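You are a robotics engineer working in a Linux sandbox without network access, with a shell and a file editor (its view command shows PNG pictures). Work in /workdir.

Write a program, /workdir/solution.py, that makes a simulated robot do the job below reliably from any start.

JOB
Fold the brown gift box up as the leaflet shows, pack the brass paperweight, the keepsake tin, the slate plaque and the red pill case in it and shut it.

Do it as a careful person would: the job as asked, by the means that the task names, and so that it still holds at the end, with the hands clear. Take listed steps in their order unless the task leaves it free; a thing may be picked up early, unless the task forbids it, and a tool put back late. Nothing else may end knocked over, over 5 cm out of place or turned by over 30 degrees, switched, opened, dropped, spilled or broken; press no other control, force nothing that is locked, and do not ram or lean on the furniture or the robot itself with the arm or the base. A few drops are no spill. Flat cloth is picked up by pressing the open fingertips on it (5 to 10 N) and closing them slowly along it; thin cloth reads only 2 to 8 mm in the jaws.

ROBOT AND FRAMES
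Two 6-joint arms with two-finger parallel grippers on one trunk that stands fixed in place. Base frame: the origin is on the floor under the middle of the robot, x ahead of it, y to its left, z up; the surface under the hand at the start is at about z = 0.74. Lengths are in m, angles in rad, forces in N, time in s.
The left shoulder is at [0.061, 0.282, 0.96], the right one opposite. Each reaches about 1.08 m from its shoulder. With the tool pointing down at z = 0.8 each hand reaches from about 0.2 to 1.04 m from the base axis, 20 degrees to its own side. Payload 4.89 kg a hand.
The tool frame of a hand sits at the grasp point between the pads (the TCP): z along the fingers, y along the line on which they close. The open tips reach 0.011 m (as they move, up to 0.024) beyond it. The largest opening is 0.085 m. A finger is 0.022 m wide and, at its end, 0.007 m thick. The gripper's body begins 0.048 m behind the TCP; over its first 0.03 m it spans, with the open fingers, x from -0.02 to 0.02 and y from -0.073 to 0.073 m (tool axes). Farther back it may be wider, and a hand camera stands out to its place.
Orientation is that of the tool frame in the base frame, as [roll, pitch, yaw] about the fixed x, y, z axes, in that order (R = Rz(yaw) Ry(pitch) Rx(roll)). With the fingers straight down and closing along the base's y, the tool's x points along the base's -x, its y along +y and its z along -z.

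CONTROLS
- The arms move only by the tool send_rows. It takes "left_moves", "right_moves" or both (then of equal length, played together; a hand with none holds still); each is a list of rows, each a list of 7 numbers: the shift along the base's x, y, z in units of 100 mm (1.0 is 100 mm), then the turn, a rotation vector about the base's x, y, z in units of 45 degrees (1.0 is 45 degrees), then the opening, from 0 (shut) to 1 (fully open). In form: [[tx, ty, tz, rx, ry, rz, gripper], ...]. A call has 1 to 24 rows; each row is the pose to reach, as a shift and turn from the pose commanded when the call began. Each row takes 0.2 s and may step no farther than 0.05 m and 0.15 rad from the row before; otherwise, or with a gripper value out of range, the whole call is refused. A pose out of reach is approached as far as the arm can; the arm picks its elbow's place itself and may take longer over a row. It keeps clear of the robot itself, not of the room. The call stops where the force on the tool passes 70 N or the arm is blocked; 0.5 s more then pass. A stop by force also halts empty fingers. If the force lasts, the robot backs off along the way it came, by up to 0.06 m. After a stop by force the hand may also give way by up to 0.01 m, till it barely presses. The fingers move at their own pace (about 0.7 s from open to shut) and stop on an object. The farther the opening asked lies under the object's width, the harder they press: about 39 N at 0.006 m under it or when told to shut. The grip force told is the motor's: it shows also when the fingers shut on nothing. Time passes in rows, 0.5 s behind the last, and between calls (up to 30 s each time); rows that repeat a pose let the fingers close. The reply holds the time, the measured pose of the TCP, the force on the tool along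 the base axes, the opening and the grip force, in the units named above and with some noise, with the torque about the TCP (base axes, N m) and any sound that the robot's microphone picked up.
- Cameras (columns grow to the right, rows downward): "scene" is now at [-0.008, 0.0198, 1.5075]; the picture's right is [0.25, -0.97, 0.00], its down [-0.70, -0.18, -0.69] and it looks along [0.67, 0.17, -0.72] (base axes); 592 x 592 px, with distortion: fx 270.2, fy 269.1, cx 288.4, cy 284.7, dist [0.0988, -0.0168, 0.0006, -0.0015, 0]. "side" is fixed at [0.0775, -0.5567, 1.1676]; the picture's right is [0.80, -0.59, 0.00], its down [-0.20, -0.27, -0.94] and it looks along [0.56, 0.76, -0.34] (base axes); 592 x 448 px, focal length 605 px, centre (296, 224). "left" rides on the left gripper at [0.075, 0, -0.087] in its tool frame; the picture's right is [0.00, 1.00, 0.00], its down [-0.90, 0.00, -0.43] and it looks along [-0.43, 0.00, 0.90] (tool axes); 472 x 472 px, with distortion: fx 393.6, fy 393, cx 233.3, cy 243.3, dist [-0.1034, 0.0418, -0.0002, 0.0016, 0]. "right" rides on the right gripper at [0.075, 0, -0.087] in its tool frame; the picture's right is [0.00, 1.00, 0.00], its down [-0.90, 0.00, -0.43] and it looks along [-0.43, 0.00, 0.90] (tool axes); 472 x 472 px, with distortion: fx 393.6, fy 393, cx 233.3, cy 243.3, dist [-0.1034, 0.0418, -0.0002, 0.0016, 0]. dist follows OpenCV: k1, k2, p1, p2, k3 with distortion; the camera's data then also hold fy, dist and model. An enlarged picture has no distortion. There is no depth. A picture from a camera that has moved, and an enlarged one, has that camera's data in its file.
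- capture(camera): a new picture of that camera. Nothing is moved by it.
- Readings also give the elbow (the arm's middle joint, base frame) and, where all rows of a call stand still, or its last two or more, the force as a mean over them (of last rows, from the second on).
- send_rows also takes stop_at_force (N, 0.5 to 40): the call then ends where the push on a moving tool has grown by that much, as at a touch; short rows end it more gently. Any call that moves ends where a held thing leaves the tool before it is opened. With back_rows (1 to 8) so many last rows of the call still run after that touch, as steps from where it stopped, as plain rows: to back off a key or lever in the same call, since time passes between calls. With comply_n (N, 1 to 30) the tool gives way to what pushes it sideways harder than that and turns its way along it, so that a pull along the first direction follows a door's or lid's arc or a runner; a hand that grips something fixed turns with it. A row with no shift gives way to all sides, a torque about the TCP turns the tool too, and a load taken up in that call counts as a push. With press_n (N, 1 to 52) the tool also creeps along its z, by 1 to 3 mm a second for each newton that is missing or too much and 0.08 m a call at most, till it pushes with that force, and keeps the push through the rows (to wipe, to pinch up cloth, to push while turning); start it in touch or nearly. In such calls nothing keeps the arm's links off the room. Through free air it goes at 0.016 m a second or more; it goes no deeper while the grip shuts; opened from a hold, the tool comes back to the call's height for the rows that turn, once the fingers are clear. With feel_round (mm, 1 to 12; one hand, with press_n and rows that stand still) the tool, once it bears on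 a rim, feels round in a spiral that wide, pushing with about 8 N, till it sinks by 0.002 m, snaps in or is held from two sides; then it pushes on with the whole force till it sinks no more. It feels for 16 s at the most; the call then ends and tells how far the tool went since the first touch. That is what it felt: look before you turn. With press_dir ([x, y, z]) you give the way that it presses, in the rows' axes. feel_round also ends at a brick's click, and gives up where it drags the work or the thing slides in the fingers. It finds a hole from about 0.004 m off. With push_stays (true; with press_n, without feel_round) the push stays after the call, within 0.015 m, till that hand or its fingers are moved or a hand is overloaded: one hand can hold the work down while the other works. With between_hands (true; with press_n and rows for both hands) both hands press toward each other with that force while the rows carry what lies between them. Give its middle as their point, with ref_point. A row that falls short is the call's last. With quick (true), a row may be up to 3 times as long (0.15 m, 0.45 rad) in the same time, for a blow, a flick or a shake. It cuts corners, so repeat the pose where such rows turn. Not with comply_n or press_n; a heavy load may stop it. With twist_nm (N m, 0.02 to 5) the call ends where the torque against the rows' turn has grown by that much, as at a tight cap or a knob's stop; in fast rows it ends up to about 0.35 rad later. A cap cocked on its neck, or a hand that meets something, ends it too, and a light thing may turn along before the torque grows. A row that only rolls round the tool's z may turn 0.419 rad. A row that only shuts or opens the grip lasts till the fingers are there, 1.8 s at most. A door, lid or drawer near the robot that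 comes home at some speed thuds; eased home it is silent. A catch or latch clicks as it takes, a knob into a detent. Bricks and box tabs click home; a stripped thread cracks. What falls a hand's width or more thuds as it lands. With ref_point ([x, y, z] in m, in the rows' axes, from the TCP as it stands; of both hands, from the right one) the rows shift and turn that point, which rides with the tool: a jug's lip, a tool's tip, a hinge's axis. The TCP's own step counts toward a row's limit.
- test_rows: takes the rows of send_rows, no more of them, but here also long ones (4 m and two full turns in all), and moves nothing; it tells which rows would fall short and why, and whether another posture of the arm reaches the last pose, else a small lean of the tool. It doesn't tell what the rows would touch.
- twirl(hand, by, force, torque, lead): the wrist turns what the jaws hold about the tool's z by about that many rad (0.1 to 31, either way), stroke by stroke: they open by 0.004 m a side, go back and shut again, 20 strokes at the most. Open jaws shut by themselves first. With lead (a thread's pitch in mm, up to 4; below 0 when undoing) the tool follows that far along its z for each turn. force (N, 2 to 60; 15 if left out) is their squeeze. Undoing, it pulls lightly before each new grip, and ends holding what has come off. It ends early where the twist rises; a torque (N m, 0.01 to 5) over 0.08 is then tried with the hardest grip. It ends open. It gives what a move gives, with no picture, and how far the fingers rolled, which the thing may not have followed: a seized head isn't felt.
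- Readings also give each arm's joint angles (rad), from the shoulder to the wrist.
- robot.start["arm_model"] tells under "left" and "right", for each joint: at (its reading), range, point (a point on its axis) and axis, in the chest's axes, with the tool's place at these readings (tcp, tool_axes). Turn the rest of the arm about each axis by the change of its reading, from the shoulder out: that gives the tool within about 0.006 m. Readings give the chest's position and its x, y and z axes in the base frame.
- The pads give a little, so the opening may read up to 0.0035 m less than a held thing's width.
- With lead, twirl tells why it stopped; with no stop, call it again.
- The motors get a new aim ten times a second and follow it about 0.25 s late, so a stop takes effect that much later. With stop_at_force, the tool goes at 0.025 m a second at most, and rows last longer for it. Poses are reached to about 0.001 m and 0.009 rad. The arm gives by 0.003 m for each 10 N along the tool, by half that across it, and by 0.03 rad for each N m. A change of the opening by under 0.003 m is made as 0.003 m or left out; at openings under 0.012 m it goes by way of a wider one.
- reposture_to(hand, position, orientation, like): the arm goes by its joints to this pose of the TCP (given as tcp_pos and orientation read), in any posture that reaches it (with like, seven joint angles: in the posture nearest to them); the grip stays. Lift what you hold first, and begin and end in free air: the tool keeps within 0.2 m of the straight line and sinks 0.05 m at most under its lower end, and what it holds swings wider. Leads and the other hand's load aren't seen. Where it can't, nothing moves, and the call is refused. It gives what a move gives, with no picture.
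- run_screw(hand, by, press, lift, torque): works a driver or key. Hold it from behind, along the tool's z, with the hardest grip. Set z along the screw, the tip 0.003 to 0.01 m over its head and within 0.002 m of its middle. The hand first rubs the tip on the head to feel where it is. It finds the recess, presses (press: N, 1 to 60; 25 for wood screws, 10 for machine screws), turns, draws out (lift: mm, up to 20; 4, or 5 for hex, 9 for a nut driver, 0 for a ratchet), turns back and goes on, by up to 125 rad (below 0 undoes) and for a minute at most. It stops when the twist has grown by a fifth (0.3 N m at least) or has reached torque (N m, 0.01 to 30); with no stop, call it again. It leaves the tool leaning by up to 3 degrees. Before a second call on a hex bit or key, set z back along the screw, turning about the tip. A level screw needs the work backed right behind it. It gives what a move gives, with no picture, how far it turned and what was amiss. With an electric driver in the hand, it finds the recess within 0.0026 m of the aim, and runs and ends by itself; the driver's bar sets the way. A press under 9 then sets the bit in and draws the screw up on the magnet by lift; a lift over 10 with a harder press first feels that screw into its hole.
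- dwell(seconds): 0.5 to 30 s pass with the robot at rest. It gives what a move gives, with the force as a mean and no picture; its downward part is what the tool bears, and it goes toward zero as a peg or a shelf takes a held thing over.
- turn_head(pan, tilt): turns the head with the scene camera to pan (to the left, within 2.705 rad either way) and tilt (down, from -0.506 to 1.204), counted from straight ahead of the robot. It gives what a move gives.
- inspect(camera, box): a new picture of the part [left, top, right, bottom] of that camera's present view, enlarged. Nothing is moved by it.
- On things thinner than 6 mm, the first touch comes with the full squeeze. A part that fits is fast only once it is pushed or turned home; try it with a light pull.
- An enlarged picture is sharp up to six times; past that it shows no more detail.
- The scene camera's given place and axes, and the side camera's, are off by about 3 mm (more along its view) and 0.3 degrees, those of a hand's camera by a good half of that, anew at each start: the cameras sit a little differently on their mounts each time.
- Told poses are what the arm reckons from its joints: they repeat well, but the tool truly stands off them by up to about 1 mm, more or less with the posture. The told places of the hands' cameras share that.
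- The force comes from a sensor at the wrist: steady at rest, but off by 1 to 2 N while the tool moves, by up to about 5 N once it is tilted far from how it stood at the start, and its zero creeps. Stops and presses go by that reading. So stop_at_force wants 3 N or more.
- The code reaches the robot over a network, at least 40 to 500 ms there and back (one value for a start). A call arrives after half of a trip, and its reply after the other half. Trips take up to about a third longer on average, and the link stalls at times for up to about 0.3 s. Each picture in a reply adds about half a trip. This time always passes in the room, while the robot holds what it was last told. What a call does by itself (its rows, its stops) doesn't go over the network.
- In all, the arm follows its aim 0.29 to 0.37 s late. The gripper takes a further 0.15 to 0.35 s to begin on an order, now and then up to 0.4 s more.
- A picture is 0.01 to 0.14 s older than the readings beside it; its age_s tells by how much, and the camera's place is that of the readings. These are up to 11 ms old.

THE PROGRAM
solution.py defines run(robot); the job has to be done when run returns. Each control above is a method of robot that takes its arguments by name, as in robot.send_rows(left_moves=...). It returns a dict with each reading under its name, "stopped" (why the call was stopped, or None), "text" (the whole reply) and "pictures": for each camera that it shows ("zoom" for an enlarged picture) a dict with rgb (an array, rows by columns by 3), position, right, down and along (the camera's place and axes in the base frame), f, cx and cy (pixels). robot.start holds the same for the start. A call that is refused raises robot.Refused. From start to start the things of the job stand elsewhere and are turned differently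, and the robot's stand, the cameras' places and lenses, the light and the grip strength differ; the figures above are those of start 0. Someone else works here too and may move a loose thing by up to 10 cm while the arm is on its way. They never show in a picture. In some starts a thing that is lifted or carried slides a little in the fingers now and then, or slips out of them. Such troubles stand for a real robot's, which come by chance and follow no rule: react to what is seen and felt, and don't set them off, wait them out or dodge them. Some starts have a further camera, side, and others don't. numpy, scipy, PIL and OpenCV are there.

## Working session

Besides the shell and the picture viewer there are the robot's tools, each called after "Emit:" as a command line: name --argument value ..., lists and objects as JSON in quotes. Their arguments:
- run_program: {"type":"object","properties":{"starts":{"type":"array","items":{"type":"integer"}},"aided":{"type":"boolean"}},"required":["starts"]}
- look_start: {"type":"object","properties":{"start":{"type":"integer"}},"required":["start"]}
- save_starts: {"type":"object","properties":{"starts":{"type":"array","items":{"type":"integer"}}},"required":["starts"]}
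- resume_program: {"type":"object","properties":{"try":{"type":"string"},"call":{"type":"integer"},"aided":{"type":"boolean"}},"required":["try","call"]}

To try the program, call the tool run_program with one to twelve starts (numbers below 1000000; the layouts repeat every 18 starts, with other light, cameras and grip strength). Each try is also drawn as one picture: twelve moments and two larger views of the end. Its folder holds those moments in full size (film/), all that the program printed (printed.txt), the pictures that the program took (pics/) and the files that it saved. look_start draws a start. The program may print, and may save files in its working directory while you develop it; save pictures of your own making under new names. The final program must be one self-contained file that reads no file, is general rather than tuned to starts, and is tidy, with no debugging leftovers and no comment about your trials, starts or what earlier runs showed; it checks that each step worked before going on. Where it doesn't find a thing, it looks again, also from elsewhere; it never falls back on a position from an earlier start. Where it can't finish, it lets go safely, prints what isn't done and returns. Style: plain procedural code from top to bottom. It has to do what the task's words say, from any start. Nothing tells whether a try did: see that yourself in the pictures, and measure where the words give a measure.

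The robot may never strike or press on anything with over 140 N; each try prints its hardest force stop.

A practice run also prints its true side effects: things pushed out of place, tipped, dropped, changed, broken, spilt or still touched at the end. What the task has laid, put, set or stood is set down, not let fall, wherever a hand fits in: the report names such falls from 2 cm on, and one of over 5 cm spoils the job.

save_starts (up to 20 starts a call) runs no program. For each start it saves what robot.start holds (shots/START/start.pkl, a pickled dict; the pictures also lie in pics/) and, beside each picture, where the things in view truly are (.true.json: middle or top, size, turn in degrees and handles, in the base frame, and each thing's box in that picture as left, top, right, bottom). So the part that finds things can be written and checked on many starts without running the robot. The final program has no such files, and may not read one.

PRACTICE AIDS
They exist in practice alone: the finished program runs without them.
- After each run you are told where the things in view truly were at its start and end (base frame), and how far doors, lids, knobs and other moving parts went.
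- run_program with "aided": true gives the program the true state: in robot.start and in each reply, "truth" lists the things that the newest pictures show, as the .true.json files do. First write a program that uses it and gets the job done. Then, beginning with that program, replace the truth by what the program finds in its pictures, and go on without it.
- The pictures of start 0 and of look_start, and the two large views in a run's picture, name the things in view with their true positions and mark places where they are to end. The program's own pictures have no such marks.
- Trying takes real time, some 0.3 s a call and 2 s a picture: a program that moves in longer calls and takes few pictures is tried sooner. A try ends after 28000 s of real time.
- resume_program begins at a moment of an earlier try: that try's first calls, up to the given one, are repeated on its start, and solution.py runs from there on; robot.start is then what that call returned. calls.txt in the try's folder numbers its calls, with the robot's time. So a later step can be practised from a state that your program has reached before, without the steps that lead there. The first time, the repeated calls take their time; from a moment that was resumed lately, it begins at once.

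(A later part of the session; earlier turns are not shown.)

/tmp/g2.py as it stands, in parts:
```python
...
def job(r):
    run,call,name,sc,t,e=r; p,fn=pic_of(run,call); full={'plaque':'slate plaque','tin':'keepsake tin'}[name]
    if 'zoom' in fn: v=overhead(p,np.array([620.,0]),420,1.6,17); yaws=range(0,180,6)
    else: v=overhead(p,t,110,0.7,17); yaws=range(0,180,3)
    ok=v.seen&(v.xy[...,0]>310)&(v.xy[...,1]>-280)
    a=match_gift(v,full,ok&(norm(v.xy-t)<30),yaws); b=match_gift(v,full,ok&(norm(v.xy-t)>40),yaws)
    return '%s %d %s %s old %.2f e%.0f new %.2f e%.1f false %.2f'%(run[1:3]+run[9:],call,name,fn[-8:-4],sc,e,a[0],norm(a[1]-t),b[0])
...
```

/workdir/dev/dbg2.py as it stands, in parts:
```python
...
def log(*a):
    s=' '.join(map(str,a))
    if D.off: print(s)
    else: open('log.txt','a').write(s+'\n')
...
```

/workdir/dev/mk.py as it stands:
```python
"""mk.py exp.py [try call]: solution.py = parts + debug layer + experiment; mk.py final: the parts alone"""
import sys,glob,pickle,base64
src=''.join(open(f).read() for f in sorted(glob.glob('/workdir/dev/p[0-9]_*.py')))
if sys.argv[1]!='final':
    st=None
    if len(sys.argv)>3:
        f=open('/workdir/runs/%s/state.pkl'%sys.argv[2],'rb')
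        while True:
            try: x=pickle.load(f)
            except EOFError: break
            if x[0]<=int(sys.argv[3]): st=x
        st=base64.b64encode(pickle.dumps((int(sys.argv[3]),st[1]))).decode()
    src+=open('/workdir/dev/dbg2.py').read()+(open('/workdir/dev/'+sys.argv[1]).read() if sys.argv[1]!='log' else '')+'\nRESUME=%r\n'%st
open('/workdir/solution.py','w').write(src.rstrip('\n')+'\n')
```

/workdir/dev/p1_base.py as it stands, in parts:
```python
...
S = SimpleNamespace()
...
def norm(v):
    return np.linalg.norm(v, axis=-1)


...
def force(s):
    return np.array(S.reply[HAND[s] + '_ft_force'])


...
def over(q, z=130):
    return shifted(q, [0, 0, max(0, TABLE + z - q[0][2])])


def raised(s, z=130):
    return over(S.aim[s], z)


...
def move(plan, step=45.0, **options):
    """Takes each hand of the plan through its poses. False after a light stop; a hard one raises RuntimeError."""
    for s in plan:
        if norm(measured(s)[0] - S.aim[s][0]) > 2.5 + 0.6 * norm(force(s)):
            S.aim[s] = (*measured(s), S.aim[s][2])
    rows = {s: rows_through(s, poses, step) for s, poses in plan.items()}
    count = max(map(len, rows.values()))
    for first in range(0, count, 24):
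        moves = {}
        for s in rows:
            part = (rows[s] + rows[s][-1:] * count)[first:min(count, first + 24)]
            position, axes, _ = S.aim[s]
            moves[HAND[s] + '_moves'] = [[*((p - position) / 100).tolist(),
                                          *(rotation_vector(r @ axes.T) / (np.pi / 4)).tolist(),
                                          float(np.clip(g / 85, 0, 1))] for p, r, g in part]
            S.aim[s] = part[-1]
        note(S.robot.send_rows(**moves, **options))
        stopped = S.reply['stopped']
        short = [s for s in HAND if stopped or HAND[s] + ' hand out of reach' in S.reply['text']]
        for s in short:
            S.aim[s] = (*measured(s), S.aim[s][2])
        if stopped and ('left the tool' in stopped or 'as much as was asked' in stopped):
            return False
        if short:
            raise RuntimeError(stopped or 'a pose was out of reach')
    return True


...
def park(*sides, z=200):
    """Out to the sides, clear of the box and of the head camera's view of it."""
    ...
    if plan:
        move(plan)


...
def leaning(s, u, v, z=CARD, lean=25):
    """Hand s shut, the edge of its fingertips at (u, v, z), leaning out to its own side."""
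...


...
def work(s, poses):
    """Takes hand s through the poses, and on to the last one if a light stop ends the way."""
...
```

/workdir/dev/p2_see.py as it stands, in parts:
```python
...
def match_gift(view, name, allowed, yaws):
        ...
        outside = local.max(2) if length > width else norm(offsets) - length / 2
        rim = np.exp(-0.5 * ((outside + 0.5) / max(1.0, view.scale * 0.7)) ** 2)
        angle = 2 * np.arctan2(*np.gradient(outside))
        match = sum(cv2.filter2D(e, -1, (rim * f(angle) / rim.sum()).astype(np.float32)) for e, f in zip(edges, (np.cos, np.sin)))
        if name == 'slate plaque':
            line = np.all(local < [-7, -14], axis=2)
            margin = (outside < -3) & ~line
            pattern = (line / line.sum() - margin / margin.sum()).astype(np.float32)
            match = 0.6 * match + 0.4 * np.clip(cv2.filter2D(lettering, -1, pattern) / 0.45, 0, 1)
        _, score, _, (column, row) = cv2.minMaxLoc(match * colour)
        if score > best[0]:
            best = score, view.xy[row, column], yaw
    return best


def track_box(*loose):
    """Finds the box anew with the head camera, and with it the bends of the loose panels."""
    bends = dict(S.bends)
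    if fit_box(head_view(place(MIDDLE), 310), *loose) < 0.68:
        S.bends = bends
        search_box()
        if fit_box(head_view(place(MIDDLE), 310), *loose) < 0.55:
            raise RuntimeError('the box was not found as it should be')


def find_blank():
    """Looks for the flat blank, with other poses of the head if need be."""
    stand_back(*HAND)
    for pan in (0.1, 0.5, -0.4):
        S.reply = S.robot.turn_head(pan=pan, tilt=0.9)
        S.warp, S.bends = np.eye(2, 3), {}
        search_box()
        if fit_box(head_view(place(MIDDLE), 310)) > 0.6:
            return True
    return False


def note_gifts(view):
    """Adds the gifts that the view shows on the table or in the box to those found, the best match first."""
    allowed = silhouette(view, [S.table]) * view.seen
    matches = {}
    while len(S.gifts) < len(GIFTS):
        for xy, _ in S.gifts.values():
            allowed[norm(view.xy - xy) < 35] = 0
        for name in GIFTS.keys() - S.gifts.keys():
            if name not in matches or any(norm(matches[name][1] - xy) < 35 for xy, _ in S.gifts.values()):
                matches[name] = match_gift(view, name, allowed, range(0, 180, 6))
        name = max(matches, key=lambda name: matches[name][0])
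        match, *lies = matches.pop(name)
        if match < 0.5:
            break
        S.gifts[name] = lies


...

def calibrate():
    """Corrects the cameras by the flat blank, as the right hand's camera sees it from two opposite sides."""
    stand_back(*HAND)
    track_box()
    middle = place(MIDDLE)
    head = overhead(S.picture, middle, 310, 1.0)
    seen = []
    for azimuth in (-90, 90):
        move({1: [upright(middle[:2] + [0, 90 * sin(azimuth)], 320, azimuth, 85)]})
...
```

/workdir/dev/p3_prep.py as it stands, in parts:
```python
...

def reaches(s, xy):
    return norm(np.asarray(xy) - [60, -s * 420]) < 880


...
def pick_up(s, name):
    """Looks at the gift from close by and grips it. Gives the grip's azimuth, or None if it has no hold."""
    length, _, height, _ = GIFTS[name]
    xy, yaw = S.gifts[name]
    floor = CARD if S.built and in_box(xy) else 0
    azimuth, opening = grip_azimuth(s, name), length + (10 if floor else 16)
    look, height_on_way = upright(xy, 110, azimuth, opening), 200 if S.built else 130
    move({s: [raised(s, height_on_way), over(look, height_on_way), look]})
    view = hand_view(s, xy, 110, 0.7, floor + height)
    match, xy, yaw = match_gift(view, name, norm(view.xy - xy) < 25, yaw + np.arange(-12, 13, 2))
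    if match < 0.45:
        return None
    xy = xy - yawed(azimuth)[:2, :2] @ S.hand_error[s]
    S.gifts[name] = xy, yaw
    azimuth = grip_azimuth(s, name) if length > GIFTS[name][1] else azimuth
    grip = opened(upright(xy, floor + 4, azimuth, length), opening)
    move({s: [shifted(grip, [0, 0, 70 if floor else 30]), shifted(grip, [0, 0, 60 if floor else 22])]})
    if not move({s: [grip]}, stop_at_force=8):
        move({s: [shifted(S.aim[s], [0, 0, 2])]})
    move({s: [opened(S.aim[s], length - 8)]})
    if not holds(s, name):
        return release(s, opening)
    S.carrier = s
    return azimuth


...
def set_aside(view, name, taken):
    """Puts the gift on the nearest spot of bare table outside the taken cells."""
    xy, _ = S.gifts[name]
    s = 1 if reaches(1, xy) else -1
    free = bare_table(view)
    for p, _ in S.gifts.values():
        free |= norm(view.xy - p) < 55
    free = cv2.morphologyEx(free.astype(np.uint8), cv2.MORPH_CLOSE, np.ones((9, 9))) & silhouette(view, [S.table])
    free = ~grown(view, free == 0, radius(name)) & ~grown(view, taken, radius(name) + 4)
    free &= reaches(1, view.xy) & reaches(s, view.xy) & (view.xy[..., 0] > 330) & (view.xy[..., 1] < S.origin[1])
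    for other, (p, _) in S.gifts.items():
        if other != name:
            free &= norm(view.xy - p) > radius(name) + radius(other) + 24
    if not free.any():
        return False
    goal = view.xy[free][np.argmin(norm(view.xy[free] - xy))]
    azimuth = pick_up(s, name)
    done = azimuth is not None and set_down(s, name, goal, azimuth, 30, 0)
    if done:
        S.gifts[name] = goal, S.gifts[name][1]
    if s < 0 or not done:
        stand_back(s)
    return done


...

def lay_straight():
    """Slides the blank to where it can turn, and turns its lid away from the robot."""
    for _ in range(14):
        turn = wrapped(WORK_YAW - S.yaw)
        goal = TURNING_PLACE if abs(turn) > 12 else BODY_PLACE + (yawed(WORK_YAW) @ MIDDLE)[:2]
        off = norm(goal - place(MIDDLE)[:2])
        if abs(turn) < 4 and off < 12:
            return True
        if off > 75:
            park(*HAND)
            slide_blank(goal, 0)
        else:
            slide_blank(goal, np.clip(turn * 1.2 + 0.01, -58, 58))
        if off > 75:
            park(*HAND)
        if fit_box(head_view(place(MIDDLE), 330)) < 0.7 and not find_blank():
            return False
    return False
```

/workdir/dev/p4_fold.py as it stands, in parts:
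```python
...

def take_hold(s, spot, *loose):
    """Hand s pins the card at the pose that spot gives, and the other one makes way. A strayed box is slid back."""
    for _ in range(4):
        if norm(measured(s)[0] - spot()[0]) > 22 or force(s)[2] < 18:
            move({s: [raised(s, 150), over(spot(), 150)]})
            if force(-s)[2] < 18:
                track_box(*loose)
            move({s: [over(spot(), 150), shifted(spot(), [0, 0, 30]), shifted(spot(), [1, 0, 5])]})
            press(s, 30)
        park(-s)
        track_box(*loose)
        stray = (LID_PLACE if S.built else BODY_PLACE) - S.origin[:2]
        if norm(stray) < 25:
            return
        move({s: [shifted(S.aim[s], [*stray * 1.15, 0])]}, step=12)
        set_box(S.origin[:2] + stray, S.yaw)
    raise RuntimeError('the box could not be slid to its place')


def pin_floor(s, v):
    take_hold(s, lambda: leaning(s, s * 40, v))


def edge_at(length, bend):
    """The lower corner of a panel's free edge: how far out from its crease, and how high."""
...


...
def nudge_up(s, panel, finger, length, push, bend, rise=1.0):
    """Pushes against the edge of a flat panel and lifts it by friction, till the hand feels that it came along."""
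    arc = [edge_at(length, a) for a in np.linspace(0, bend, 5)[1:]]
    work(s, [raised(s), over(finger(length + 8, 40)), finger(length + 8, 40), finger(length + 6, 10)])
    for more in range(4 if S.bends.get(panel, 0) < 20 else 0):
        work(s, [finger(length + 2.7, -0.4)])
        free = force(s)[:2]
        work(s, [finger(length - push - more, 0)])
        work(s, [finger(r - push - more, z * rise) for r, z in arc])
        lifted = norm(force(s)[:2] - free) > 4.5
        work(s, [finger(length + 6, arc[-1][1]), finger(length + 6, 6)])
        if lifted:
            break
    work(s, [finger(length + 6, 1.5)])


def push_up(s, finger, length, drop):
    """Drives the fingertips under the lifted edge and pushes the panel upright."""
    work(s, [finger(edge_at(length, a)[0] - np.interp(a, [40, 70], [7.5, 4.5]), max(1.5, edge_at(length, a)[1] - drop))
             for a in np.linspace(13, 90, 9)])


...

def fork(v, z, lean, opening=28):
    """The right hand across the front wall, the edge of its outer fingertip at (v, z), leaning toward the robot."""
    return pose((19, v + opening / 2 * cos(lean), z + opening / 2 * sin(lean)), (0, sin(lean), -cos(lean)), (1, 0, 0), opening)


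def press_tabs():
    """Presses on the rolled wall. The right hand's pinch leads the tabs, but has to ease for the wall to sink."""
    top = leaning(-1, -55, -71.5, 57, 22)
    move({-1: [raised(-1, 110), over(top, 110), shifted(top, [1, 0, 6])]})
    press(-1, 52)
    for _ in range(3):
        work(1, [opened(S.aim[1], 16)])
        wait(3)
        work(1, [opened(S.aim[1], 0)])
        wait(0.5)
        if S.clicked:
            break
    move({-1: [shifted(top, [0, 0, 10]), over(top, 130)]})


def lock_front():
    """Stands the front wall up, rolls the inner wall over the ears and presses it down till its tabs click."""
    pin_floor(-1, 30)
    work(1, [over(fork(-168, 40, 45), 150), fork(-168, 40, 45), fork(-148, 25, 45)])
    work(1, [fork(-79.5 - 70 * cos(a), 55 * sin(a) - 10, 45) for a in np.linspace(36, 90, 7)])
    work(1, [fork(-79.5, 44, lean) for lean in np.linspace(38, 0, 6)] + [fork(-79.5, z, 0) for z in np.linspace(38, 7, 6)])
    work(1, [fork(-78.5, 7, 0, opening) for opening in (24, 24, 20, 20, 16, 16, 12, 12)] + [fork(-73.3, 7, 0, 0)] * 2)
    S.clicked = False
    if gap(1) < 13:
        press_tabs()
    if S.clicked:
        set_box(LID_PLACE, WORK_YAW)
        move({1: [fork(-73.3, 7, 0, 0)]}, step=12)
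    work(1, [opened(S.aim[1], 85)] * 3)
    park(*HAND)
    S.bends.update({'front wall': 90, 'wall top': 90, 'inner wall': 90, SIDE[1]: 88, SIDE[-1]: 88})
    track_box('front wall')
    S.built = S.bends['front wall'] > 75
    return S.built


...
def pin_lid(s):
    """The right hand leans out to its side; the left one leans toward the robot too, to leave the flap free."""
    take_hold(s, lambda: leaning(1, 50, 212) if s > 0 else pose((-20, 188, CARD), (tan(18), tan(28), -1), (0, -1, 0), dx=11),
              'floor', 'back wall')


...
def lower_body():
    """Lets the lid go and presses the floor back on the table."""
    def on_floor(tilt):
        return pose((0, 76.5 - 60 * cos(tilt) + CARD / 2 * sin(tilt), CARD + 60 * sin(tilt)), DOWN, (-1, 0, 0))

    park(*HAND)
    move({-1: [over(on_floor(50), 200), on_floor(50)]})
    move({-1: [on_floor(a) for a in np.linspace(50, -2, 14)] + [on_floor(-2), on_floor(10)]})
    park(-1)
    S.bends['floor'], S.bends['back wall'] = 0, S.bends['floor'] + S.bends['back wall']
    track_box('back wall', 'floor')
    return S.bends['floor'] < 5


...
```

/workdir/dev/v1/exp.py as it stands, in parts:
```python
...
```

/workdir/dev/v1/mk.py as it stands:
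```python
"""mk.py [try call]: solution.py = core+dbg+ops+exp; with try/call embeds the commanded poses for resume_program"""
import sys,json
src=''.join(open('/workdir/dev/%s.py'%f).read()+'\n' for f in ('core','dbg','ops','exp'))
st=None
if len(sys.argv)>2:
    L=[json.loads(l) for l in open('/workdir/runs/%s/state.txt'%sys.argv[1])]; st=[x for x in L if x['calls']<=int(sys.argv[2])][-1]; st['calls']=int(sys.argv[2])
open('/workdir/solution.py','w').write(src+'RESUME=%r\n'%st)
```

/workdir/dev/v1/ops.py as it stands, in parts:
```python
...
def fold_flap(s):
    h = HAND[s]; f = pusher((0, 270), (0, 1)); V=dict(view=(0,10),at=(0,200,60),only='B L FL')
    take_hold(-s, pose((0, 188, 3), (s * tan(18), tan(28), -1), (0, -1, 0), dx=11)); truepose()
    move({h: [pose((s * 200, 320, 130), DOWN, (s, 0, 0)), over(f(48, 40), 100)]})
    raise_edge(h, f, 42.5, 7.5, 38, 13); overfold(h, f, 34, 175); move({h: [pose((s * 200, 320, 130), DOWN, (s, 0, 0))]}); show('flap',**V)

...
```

```bash
cd /workdir; sed -i 's/^    ok=v.seen/    if not v.seen.any(): return "x x x x x x x x x"\n    ok=v.seen/' /tmp/g2.py; time python3 /tmp/g2.py
```

```text
3633 17 plaque ight old 0.63 e2 new 0.67 e1.4 false 0.48
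3629 26 plaque ight old 0.61 e2 new 0.68 e2.5 false 0.38
3911 26 plaque ight old 0.58 e2 new 0.70 e2.2 false 0.50
373 26 plaque ight old 0.62 e1 new 0.71 e0.7 false 0.46
3633 37 plaque ight old 0.50 e14 new 0.72 e2.2 false 0.50
375 17 plaque ight old 0.68 e2 new 0.72 e2.0 false 0.48
375 27 plaque ight old 0.69 e3 new 0.72 e3.0 false 0.51
378 17 plaque ight old 0.69 e3 new 0.72 e3.1 false 0.55
373 381 plaque ight old 0.66 e1 new 0.73 e1.6 false 0.50
3913 8 plaque ight old 0.69 e2 new 0.73 e1.0 false 0.55
3911 355 plaque ight old 0.67 e1 new 0.74 e0.0 false 0.50
3912 26 plaque ight old 0.61 e2 new 0.74 e2.2 false 0.41
3917 258 plaque ight old 0.75 e2 new 0.75 e2.2 false 0.49
3916 301 plaque ight old 0.59 e2 new 0.76 e2.2 false 0.43
3917 8 plaque ight old 0.78 e1 new 0.76 e2.2 false 0.50
3916 35 plaque ight old 0.63 e3 new 0.77 e2.5 false 0.43
3919 242 plaque ight old 0.63 e2 new 0.77 e1.4 false 0.26
373 310 plaque ight old 0.46 e444 new 0.78 e1.0 false 0.24
3618 18 plaque ight old 0.74 e1 new 0.79 e1.0 false 0.60
3912 37 plaque ight old 0.66 e3 new 0.80 e3.0 false 0.17
364 8 plaque ight old 0.68 e1 new 0.81 e1.6 false 0.51
376 8 plaque ight old 0.75 e2 new 0.82 e2.1 false 0.37
376 19 plaque ight old 0.74 e3 new 0.82 e2.2 false 0.47
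367 17 plaque ight old 0.77 e1 new 0.83 e0.7 false 0.50
373 319 plaque left old 0.66 e42 new 0.88 e3.6 false 0.38
3633 35 plaque zoom old 0.52 e31 new 0.69 e11.4 false 0.31
371 6 plaque zoom old 0.52 e355 new 0.69 e2.1 false 0.31
3629 35 plaque zoom old 0.51 e5 new 0.70 e5.3 false 0.51
3912 35 plaque zoom old 0.49 e3 new 0.70 e2.2 false 0.38
3633 6 plaque zoom old 0.51 e11 new 0.71 e10.5 false 0.31
3916 44 plaque zoom old 0.56 e21 new 0.72 e6.9 false 0.31
3919 6 plaque zoom old 0.53 e4 new 0.72 e4.0 false 0.38
3633 46 plaque zoom old 0.54 e10 new 0.73 e10.4 false 0.31
3911 35 plaque zoom old 0.55 e12 new 0.73 e12.4 false 0.41
3913 68 plaque zoom old 0.62 e9 new 0.77 e9.2 false 0.30
3913 6 plaque zoom old 0.66 e9 new 0.79 e9.4 false 0.29
3913 35 plaque zoom old 0.65 e10 new 0.79 e9.3 false 0.31
3912 6 plaque zoom old 0.66 e2 new 0.80 e2.5 false 0.36
3916 6 plaque zoom old 0.66 e9 new 0.80 e9.6 false 0.34
376 46 plaque zoom old 0.68 e5 new 0.81 e4.6 false 0.33
364 35 plaque zoom old 0.70 e6 new 0.82 e5.8 false 0.40
375 54 plaque zoom old 0.73 e6 new 0.82 e5.8 false 0.35
376 17 plaque zoom old 0.69 e5 new 0.82 e5.1 false 0.36
3917 6 plaque zoom old 0.71 e5 new 0.82 e4.4 false 0.30
3620 6 plaque zoom old 0.71 e3 new 0.83 e2.2 false 0.31
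364 6 plaque zoom old 0.72 e5 new 0.83 e5.0 false 0.39
375 25 plaque zoom old 0.72 e5 new 0.83 e4.7 false 0.34
376 6 plaque zoom old 0.71 e4 new 0.83 e4.2 false 0.37
3917 26 plaque zoom old 0.71 e5 new 0.83 e5.2 false 0.30
373 6 plaque zoom old 0.74 e4 new 0.84 e3.4 false 0.31
373 44 plaque zoom old 0.74 e6 new 0.84 e6.6 false 0.31
375 6 plaque zoom old 0.73 e5 new 0.84 e4.5 false 0.34
378 6 plaque zoom old 0.75 e11 new 0.85 e11.0 false 0.31
378 26 plaque zoom old 0.74 e12 new 0.85 e11.3 false 0.31
3938 6 plaque zoom old 0.74 e6 new 0.85 e6.3 false 0.50
3629 6 plaque zoom old 0.76 e5 new 0.86 e5.4 false 0.51
373 363 plaque zoom old 0.77 e2 new 0.86 e5.2 false 0.25
367 6 plaque zoom old 0.78 e4 new 0.87 e4.7 false 0.31
3911 6 plaque zoom old 0.78 e10 new 0.87 e9.7 false 0.40
399 6 plaque zoom old 0.78 e8 new 0.87 e7.5 false 0.32
3618 36 plaque zoom old 0.80 e2 new 0.88 e2.7 false 0.28
367 35 plaque zoom old 0.80 e4 new 0.88 e4.8 false 0.31
3618 6 plaque zoom old 0.82 e1 new 0.89 e1.2 false 0.28
373 390 plaque zoom old 0.82 e3 new 0.89 e2.1 false 0.32
3911 377 plaque zoom old 0.85 e2 new 0.90 e6.1 false 0.40
3917 280 plaque zoom old 0.85 e1 new 0.91 e1.5 false 0.40
3919 290 plaque zoom old 0.85 e2 new 0.91 e2.5 false 0.57
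3916 323 plaque zoom old 0.86 e4 new 0.92 e6.6 false 0.47
373 332 tin ight old 0.48 e330 new 0.00 e155.4 false 0.27
373 374 tin left old 0.46 e288 new 0.01 e14.6 false 0.23
373 308 tin zoom old 0.54 e318 new 0.23 e20.9 false 0.52
3916 44 tin zoom old 0.53 e7 new 0.96 e6.1 false 0.39
x x x x x x x x x
real	2m30.483s
user	2m28.211s
sys	0m0.823s
```

```bash
cd /workdir; python3 - <<'E'
def sub(p,a,b):
    s=open(p).read(); assert s.count(a)==1,(p,a,s.count(a)); open(p,'w').write(s.replace(a,b))
p='dev/p2_see.py'
sub(p,"match = 0.6 * match + 0.4 * np.clip(cv2.filter2D(lettering, -1, pattern) / 0.45, 0, 1)","match += 0.4 * np.maximum(0, np.minimum(cv2.filter2D(lettering, -1, pattern) / 0.45, 1) - match)")
sub(p,"        if match < 0.5:\n","        if match < 0.6:\n")
p='dev/p3_prep.py'
sub(p,"""def reaches(s, xy):
    return norm(np.asarray(xy) - [60, -s * 420]) < 880
""","""def reaches(s, xy, spare=0):
    return norm(np.asarray(xy) - [60, -s * 420]) < 890 - spare
""")
sub(p,"    if match < 0.45:\n","    if match < 0.58:\n")
sub(p,"s = 1 if reaches(1, xy) else -1","s = -1 if reaches(-1, xy) and not reaches(1, xy) else 1")
sub(p,"free &= reaches(1, view.xy) & reaches(s, view.xy) &","free &= reaches(1, view.xy, 25) & reaches(s, view.xy) &")
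p='dev/p4_fold.py'
sub(p,'''def take_hold(s, spot, *loose):
    """Hand s pins the card at the pose that spot gives, and the other one makes way. A strayed box is slid back."""
''','''def take_hold(s, spot, flat, *loose):
    """Hand s pins the card at the pose that spot gives, and the other one makes way. A strayed box is slid back."""
''')
sub(p,"""                track_box(*loose)
            move""","""                track_box(*loose, flat)
            move""")
sub(p,"""        park(-s)
        track_box(*loose)
""","""        park(-s)
        S.bends[flat] = 0
        track_box(*loose)
""")
sub(p,"take_hold(s, lambda: leaning(s, s * 40, v))","take_hold(s, lambda: leaning(s, s * 40, v), 'floor')")
sub(p,"""              'floor', 'back wall')""","""              'back wall', 'floor')""")
a=open(p).read(); i=a.index("    arc = [edge_at(length, a) for a in np.linspace(0, bend, 5)[1:]]"); j=a.index("def push_up")
a=a[:i]+'''    arc = [edge_at(length, a) for a in np.linspace(0, bend, 5)[1:]]
    clear, low = length + 9, -2.0
    work(s, [raised(s), over(finger(clear, 40)), finger(clear, 40), finger(clear, 10)])
    free = force(s)
    for wanted in (19, 21, 22, 23) if S.bends.get(panel, 0) < 20 else ():
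        work(s, [finger(clear, 2), finger(clear, low)])
        low += np.clip((force(s)[2] - free[2] - 3.5) * 0.45, -2, 3)
        work(s, [finger(length + 2, low), finger(length - push, low)])
        push += np.clip((wanted - norm((force(s) - free)[:2])) * 0.3, -2.5, 4)
        work(s, [finger(length - push, low)] + [finger(r - push, z * rise) for r, z in arc])
        lifted = norm((force(s) - free)[:2]) > 4
        work(s, [finger(clear, arc[-1][1]), finger(clear, 6)])
        if lifted:
            break
    work(s, [finger(clear, low + 3.5)])


'''+a[j:]
i=a.index("def fork("); j=a.index("def press_tabs")
a=a[:i]+a[i:j].replace("opening=28","opening=36")+a[j:]
i=a.index("    work(1, [fork(-79.5, 44, lean)"); j=a.index("    S.clicked = False\n    if gap")
a=a[:i]+'''    work(1, [fork(-79.5, 43, lean) for lean in np.linspace(38, 0, 6)])
    for opening, z, deeper in (30, 43, 37), (24, 37, 29), (18, 29, 18), (13, 18, 7):
        work(1, [fork(-79, z, 0, opening)] * 2)
        work(1, [fork(-79, (z + deeper) / 2, 0, opening), fork(-79, deeper, 0, opening)])
    work(1, [fork(-73.3, 7, 0, 0)] * 2)
'''+a[j:]
open(p,'w').write(a)
E
grep -n "lifted" -B3 -A3 dev/p4_fold.py | head -30; sed -n '/== fold_flap/,/== lower_body/p' runs/039_start16/log.txt | cut -c1-120
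```

```text
47-        work(s, [finger(length + 2, low), finger(length - push, low)])
48-        push += np.clip((wanted - norm((force(s) - free)[:2])) * 0.3, -2.5, 4)
49-        work(s, [finger(length - push, low)] + [finger(r - push, z * rise) for r, z in arc])
50:        lifted = norm((force(s) - free)[:2]) > 4
51-        work(s, [finger(clear, arc[-1][1]), finger(clear, 6)])
52:        if lifted:
53-            break
54-    work(s, [finger(clear, low + 3.5)])
55-
56-
57-def push_up(s, finger, length, drop):
58:    """Drives the fingertips under the lifted edge and pushes the panel upright."""
59-    work(s, [finger(edge_at(length, a)[0] - np.interp(a, [40, 70], [7.5, 4.5]), max(1.5, edge_at(length, a)[1] - drop))
60-             for a in np.linspace(13, 90, 9)])
61-
== fold_flap  #241
  fit#242 470.2,61.5,-90.1 moved [0.  0.2 0. ] a=0.79 err [-1.5  0. ] -0.1 B=34(34.2) B=0(34.2)
#243 t484 fold_flap:4 L-6,2,31 
#244 t488 nudge_up:3 L-6,2,31 
#245 t489 nudge_up:5 L-7,2,31 
#246 t490 nudge_up:7 FL=3 @469,60,-90 L-7,-1,32 R1,18,0 
#247 t491 nudge_up:8 FL=8 L-6,-0,31 
#248 t492 nudge_up:10 L-6,-0,31 
#249 t493 nudge_up:5 L-6,0,31 
#250 t494 nudge_up:7 FL=14 L-6,-1,32 R-2,18,3 
#251 t496 nudge_up:8 FL=50 L-6,-1,31 R1,5,-0 
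#252 t497 nudge_up:10 FL=21 L-6,-1,31 
#253 t498 nudge_up:5 L-6,-0,31 
#254 t499 nudge_up:7 FL=27 L-6,-1,31 R0,11,4 
#255 t500 nudge_up:8 FL=53 L-6,-0,31 R0,4,-2 
#256 t502 nudge_up:10 FL=23 L-5,-1,31 
#257 t503 nudge_up:5 L-6,-0,32 
#258 t504 nudge_up:7 FL=30 L-6,-0,31 R-0,13,5 
#259 t505 nudge_up:8 FL=55 L-6,-1,31 R-0,3,-1 
#260 t506 nudge_up:10 FL=25 L-5,-1,31 
#261 t507 nudge_up:13 L-6,-0,31 
#262 t510 push_up:2 FL=93 L-6,-1,31 R1,4,-0 
#263 t512 overbend:4 FL=172 L-5,-0,31 R2,-0,5 
#264 t520 overbend:5 L-5,-0,31 R2,0,5 
#265 t523 overbend:6 FL=102 L-6,-1,31 
#266 t527 fold_flap:8 L-6,-1,32 
#267 t529 park:5 L-6,0,31 
  fit#268 468.0,60.8,-90.1 moved [-2.2 -0.8  0. ] a=0.80 err [-0.2 -0.4] 0.3 FL=102(102.5)
== lower_body  #268
```

```bash
cd /workdir; python3 - <<'E'
def sub(p,a,b):
    s=open(p).read(); assert s.count(a)==1,(p,a,s.count(a)); open(p,'w').write(s.replace(a,b))
p='dev/p4_fold.py'
sub(p,'''def take_hold(s, spot, flat, *loose):
    """Hand s pins the card at the pose that spot gives, and the other one makes way. A strayed box is slid back."""
''','''def take_hold(s, spot):
    """Hand s pins the card at the pose that spot gives, and the other one makes way. A strayed box is slid back."""
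    loose = ['floor', 'back wall'] if S.built else []
''')
sub(p,"track_box(*loose, flat)","track_box(*loose)")
sub(p,"""        S.bends[flat] = 0
        track_box(*loose)
""","""        S.bends['back wall'] = 0
        track_box(*loose[:1])
""")
sub(p,"leaning(s, s * 40, v), 'floor')","leaning(s, s * 40, v))")
sub(p,"""(0, -1, 0), dx=11),
              'back wall', 'floor')""","""(0, -1, 0), dx=11))""")
E
cat > dev/sum.py <<'E'
"""sum.py NNN: one line per start with the troubles in its log"""
import sys,glob,re
for d in sorted(glob.glob('/workdir/runs/%s_*'%sys.argv[1])):
    out=[];step='';n=0;mx=0
    try: L=open(d+'/log.txt').read().split('\n')
    except OSError: L=[]
    for l in L:
        if l.startswith('=='):
            if n>1: out.append('%s x%d'%(step,n))
            step=''.join(l.split()[1:-1]).replace(',)',')'); n=0
        if 'nudge_up:10' in l: n+=1
        if 'FAILED' in l: out.append(step+' FAILED')
        if 'EXC' in l: out.append(step+l[5:90])
        if 'left the tool' in l and 'lock' not in step: out.append(step+' slip@'+l.split()[0]+l.split()[2])
        m=re.match(r'\s+fit#(\d+).*err \[\s*(\S+)\s+(\S+)\s*\]',l)
        if m and step not in('find_blank','lay_straight','calibrate','shut') and max(abs(float(m[2])),abs(float(m[3])))>3.2: out.append('e#%s(%s,%s)'%m.groups())
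        for m in re.finditer(r' [LR](-?\d+),(-?\d+),(-?\d+)',l):
            f=sum(int(x)**2 for x in m.groups())**.5
            if f>mx and 'press' not in l: mx=f;at=' '.join(l.split()[0:3:2])
    print(d.split('/')[-1],'max%.0f %s'%(mx,at) if mx else '','|',' | '.join(out)[:700],'||',open(d+'/printed.txt').read().strip()[-150:].replace('\n',' / '))
E
python3 dev/mk.py log; python3 -c "import solution"
```

```text
(no output)
```

Emit:
run_program --starts '[22,23,24,25,26,28,30,32,36,51]' --aided true

```text
start 22: the program ran to its end; ended at 692 s after 332 calls; force stops 0; side effects: none; picture: runs/042_start22/film.png
truly, at the start (base frame, m): brown gift box middle [0.645, 0.179, 0.741], turned 1.0 degrees; brass paperweight middle [0.843, -0.082, 0.748], turned 97.0 degrees; brown gift box inside top [0.645, 0.181, 0.743], turned 1.0 degrees; keepsake tin middle [0.502, 0.002, 0.749], turned -24.0 degrees; slate plaque middle [0.726, -0.11, 0.748], turned -36.0 degrees; red pill case middle [0.7, -0.221, 0.748], turned 68.0 degrees; brown gift box left back ear middle [0.531, 0.279, 0.741], turned to 0.0 degrees (shut 90.0, open 0.0); brown gift box left side middle [0.533, 0.177, 0.741], turned to -0.0 degrees (shut 90.0, open 0.0); brown gift box back wall middle [0.643, 0.281, 0.741], turned to -0.0 degrees (shut 90.0, open 0.0); brown gift box left lid wing middle [0.54, 0.38, 0.741], turned to 0.0 degrees (shut 90.0, open 0.0); blue column middle [0.598, -0.46, 0.767], turned -90.0 degrees; brown gift box lid middle [0.642, 0.378, 0.741], turned to 0.0 degrees (shut 90.0, open 0.0); brown gift box left front ear middle [0.535, 0.074, 0.741], turned to -0.0 degrees (shut 90.0, open 0.0); gold star middle [0.488, -0.48, 0.77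], turned -90.0 degrees; brown gift box right back ear middle [0.755, 0.283, 0.741], turned to 0.0 degrees (shut 90.0, open 0.0); brown gift box front wall middle [0.647, 0.077, 0.741], turned to -0.0 degrees (shut 90.0, open 0.0)
truly, at the end (base frame, m): brown gift box middle [0.461, 0.056, 0.741], turned -90.0 degrees; brass paperweight middle [0.494, 0.057, 0.751], turned 17.0 degrees; brown gift box inside top [0.463, 0.056, 0.743], turned -90.0 degrees; keepsake tin middle [0.438, 0.057, 0.752], turned -120.0 degrees; slate plaque middle [0.464, 0.109, 0.751], turned 0.0 degrees; red pill case middle [0.464, 0.007, 0.751], turned 0.0 degrees; brown gift box right side middle [0.462, -0.031, 0.767], turned to 89.5 degrees (shut 90.0, open 0.0); brown gift box right lid wing middle [0.464, -0.027, 0.77], turned to 87.9 degrees (shut 90.0, open 0.0); brown gift box left side middle [0.461, 0.143, 0.767], turned to 89.5 degrees (shut 90.0, open 0.0); brown gift box left lid wing middle [0.463, 0.139, 0.77], turned to 87.9 degrees (shut 90.0, open 0.0); brown gift box right back ear middle [0.535, -0.002, 0.767], turned to 89.9 degrees (shut 90.0, open 0.0); brown gift box right front ear middle [0.389, -0.002, 0.767], turned to 89.6 degrees (shut 90.0, open 0.0); gold star middle [0.488, -0.48, 0.77], turned -90.0 degrees; brown gift box left back ear middle [0.534, 0.115, 0.767], turned to 89.9 degrees (shut 90.0, open 0.0); blue column middle [0.598, -0.46, 0.767], turned -90.0 degrees; brown gift box left front ear middle [0.388, 0.113, 0.767], turned to 89.6 degrees (shut 90.0, open 0.0)
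truly, parts that move: brown gift box left back ear turns from 90 (shut) to 0 (open) degrees: 0 at the start, -27.9 to 145.4 on the way, 89.9 at the end; brown gift box left side turns from 90 (shut) to 0 (open) degrees: -0 at the start, -0 to 146.5 on the way, 89.5 at the end; brown gift box back wall turns from 90 (shut) to 0 (open) degrees: -0 at the start, -0.2 to 90.4 on the way, 90.4 at the end; brown gift box left lid wing turns from 90 (shut) to 0 (open) degrees: 0 at the start, 0 to 93.9 on the way, 87.9 at the end; brown gift box lid turns from 90 (shut) to 0 (open) degrees: 0 at the start, 0 to 91.9 on the way, 91.9 at the end; brown gift box left front ear turns from 90 (shut) to 0 (open) degrees: -0 at the start, -27.9 to 144.2 on the way, 89.6 at the end; brown gift box right back ear turns from 90 (shut) to 0 (open) degrees: 0 at the start, -27.1 to 145.3 on the way, 89.9 at the end; brown gift box front wall turns from 90 (shut) to 0 (open) degrees: -0 at the start, -0 to 90.5 on the way, 89.4 at the end
The box is folded, packed and shut.

start 23: the program ran to its end; ended at 720 s after 348 calls; force stops 0; side effects: none; picture: runs/042_start23/film.png
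truly, at the start (base frame, m): brown gift box middle [0.594, 0.166, 0.741], turned 110.0 degrees; brass paperweight middle [0.632, -0.057, 0.748], turned 108.0 degrees; brown gift box inside top [0.593, 0.165, 0.743], turned 110.0 degrees; keepsake tin middle [0.715, -0.048, 0.749], turned -144.0 degrees; slate plaque middle [0.542, -0.07, 0.748], turned -64.0 degrees; red pill case middle [0.723, -0.151, 0.748], turned -179.0 degrees; blue column middle [0.548, -0.46, 0.767], turned -90.0 degrees; wide foot ring middle [0.598, -0.515, 0.747], turned -90.0 degrees; brown gift box right side middle [0.556, 0.271, 0.741], turned to -0.0 degrees (shut 90.0, open 0.0); silver collar middle [0.513, -0.52, 0.746], turned -90.0 degrees; gold star middle [0.438, -0.48, 0.77], turned -90.0 degrees; brown gift box right back ear middle [0.46, 0.237, 0.741], turned to 0.0 degrees (shut 90.0, open 0.0); brown gift box right front ear middle [0.653, 0.306, 0.741], turned to -0.0 degrees (shut 90.0, open 0.0); brown gift box back wall middle [0.498, 0.131, 0.741], turned to -0.0 degrees (shut 90.0, open 0.0); brown gift box front wall middle [0.69, 0.201, 0.741], turned to -0.0 degrees (shut 90.0, open 0.0); brown gift box wall top middle [0.718, 0.211, 0.741], turned to -0.0 degrees (shut 90.0, open 0.0)
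truly, at the end (base frame, m): brown gift box middle [0.462, 0.057, 0.741], turned -89.0 degrees; brass paperweight middle [0.493, 0.057, 0.751], turned 67.0 degrees; brown gift box inside top [0.463, 0.057, 0.743], turned -89.0 degrees; keepsake tin middle [0.438, 0.058, 0.752], turned 136.0 degrees; slate plaque middle [0.462, 0.108, 0.751], turned 0.0 degrees; red pill case middle [0.464, 0.009, 0.751], turned -180.0 degrees; brown gift box right side middle [0.462, -0.03, 0.767], turned to 89.5 degrees (shut 90.0, open 0.0); brown gift box right lid wing middle [0.464, -0.026, 0.77], turned to 87.9 degrees (shut 90.0, open 0.0); brown gift box left side middle [0.461, 0.144, 0.767], turned to 89.5 degrees (shut 90.0, open 0.0); brown gift box left lid wing middle [0.463, 0.14, 0.77], turned to 87.9 degrees (shut 90.0, open 0.0); brown gift box right back ear middle [0.535, -0.001, 0.767], turned to 90.0 degrees (shut 90.0, open 0.0); blue column middle [0.548, -0.46, 0.767], turned -90.0 degrees; brown gift box right front ear middle [0.389, -0.001, 0.767], turned to 89.6 degrees (shut 90.0, open 0.0); brown gift box left back ear middle [0.534, 0.116, 0.767], turned to 90.0 degrees (shut 90.0, open 0.0); gold star middle [0.438, -0.48, 0.77], turned -90.0 degrees; brown gift box left front ear middle [0.388, 0.114, 0.767], turned to 89.6 degrees (shut 90.0, open 0.0)
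truly, parts that move: brown gift box right side turns from 90 (shut) to 0 (open) degrees: -0 at the start, -0 to 146.4 on the way, 89.5 at the end; brown gift box right back ear turns from 90 (shut) to 0 (open) degrees: 0 at the start, -27.9 to 145.3 on the way, 90 at the end; brown gift box right front ear turns from 90 (shut) to 0 (open) degrees: -0 at the start, -27.9 to 144.6 on the way, 89.6 at the end; brown gift box back wall turns from 90 (shut) to 0 (open) degrees: -0 at the start, -0.2 to 90.5 on the way, 90.5 at the end; brown gift box front wall turns from 90 (shut) to 0 (open) degrees: -0 at the start, -0 to 90.6 on the way, 89.4 at the end; brown gift box wall top turns from 90 (shut) to 0 (open) degrees: -0 at the start, -1.4 to 88.8 on the way, 87.2 at the end; brown gift box right lid wing turns from 90 (shut) to 0 (open) degrees: 0 at the start, 0 to 96.2 on the way, 87.9 at the end; brown gift box left side turns from 90 (shut) to 0 (open) degrees: -0 at the start, -0 to 146.8 on the way, 89.5 at the end
The box is folded, packed and shut.

start 24: the program ran to its end; ended at 594 s after 309 calls; force stops 0; side effects: none; picture: runs/042_start24/film.png
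truly, at the start (base frame, m): brown gift box middle [0.656, 0.187, 0.741], turned 12.0 degrees; brass paperweight middle [0.608, -0.09, 0.748], turned -16.0 degrees; brown gift box inside top [0.656, 0.188, 0.743], turned 12.0 degrees; keepsake tin middle [0.499, -0.091, 0.749], turned -38.0 degrees; slate plaque middle [0.564, -0.179, 0.748], turned 74.0 degrees; red pill case middle [0.736, -0.256, 0.748], turned -38.0 degrees; brown gift box left side middle [0.547, 0.163, 0.741], turned to -0.0 degrees (shut 90.0, open 0.0); brown gift box left back ear middle [0.525, 0.262, 0.741], turned to 0.0 degrees (shut 90.0, open 0.0); blue column middle [0.598, -0.46, 0.767], turned -90.0 degrees; brown gift box left front ear middle [0.568, 0.063, 0.741], turned to -0.0 degrees (shut 90.0, open 0.0); brown gift box back wall middle [0.635, 0.286, 0.741], turned to -0.0 degrees (shut 90.0, open 0.0); brown gift box left lid wing middle [0.514, 0.363, 0.741], turned to 0.0 degrees (shut 90.0, open 0.0); brown gift box front wall middle [0.678, 0.087, 0.741], turned to -0.0 degrees (shut 90.0, open 0.0); gold star middle [0.488, -0.48, 0.77], turned -90.0 degrees; brown gift box wall top middle [0.684, 0.058, 0.741], turned to -0.0 degrees (shut 90.0, open 0.0); brown gift box lid middle [0.614, 0.381, 0.741], turned to 0.0 degrees (shut 90.0, open 0.0)
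truly, at the end (base frame, m): brown gift box middle [0.459, 0.057, 0.741], turned -90.0 degrees; brass paperweight middle [0.489, 0.058, 0.751], turned -96.0 degrees; brown gift box inside top [0.461, 0.057, 0.743], turned -90.0 degrees; keepsake tin middle [0.432, 0.058, 0.752], turned -67.0 degrees; slate plaque middle [0.459, 0.107, 0.751], turned 0.0 degrees; red pill case middle [0.459, 0.008, 0.751], turned 0.0 degrees; brown gift box right side middle [0.459, -0.03, 0.767], turned to 89.5 degrees (shut 90.0, open 0.0); brown gift box right lid wing middle [0.462, -0.026, 0.77], turned to 87.9 degrees (shut 90.0, open 0.0); brown gift box left side middle [0.459, 0.144, 0.767], turned to 89.9 degrees (shut 90.0, open 0.0); brown gift box left lid wing middle [0.461, 0.14, 0.77], turned to 88.0 degrees (shut 90.0, open 0.0); brown gift box right back ear middle [0.533, -0.001, 0.767], turned to 90.0 degrees (shut 90.0, open 0.0); brown gift box right front ear middle [0.386, -0.001, 0.767], turned to 89.6 degrees (shut 90.0, open 0.0); gold star middle [0.488, -0.48, 0.77], turned -90.0 degrees; brown gift box left back ear middle [0.532, 0.115, 0.767], turned to 90.0 degrees (shut 90.0, open 0.0); blue column middle [0.598, -0.46, 0.767], turned -90.0 degrees; brown gift box left front ear middle [0.385, 0.114, 0.767], turned to 89.6 degrees (shut 90.0, open 0.0)
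truly, parts that move: brown gift box left side turns from 90 (shut) to 0 (open) degrees: -0 at the start, -0 to 146.4 on the way, 89.9 at the end; brown gift box left back ear turns from 90 (shut) to 0 (open) degrees: 0 at the start, -27.9 to 144.7 on the way, 90 at the end; brown gift box left front ear turns from 90 (shut) to 0 (open) degrees: -0 at the start, -27.9 to 142.8 on the way, 89.6 at the end; brown gift box back wall turns from 90 (shut) to 0 (open) degrees: -0 at the start, -0.2 to 90.5 on the way, 90.5 at the end; brown gift box left lid wing turns from 90 (shut) to 0 (open) degrees: 0 at the start, 0 to 95.8 on the way, 88 at the end; brown gift box front wall turns from 90 (shut) to 0 (open) degrees: -0 at the start, -0 to 90.6 on the way, 89.4 at the end; brown gift box wall top turns from 90 (shut) to 0 (open) degrees: -0 at the start, -1.6 to 90.2 on the way, 88.5 at the end; brown gift box lid turns from 90 (shut) to 0 (open) degrees: 0 at the start, 0 to 91.9 on the way, 91.9 at the end
The box is folded, packed and shut.

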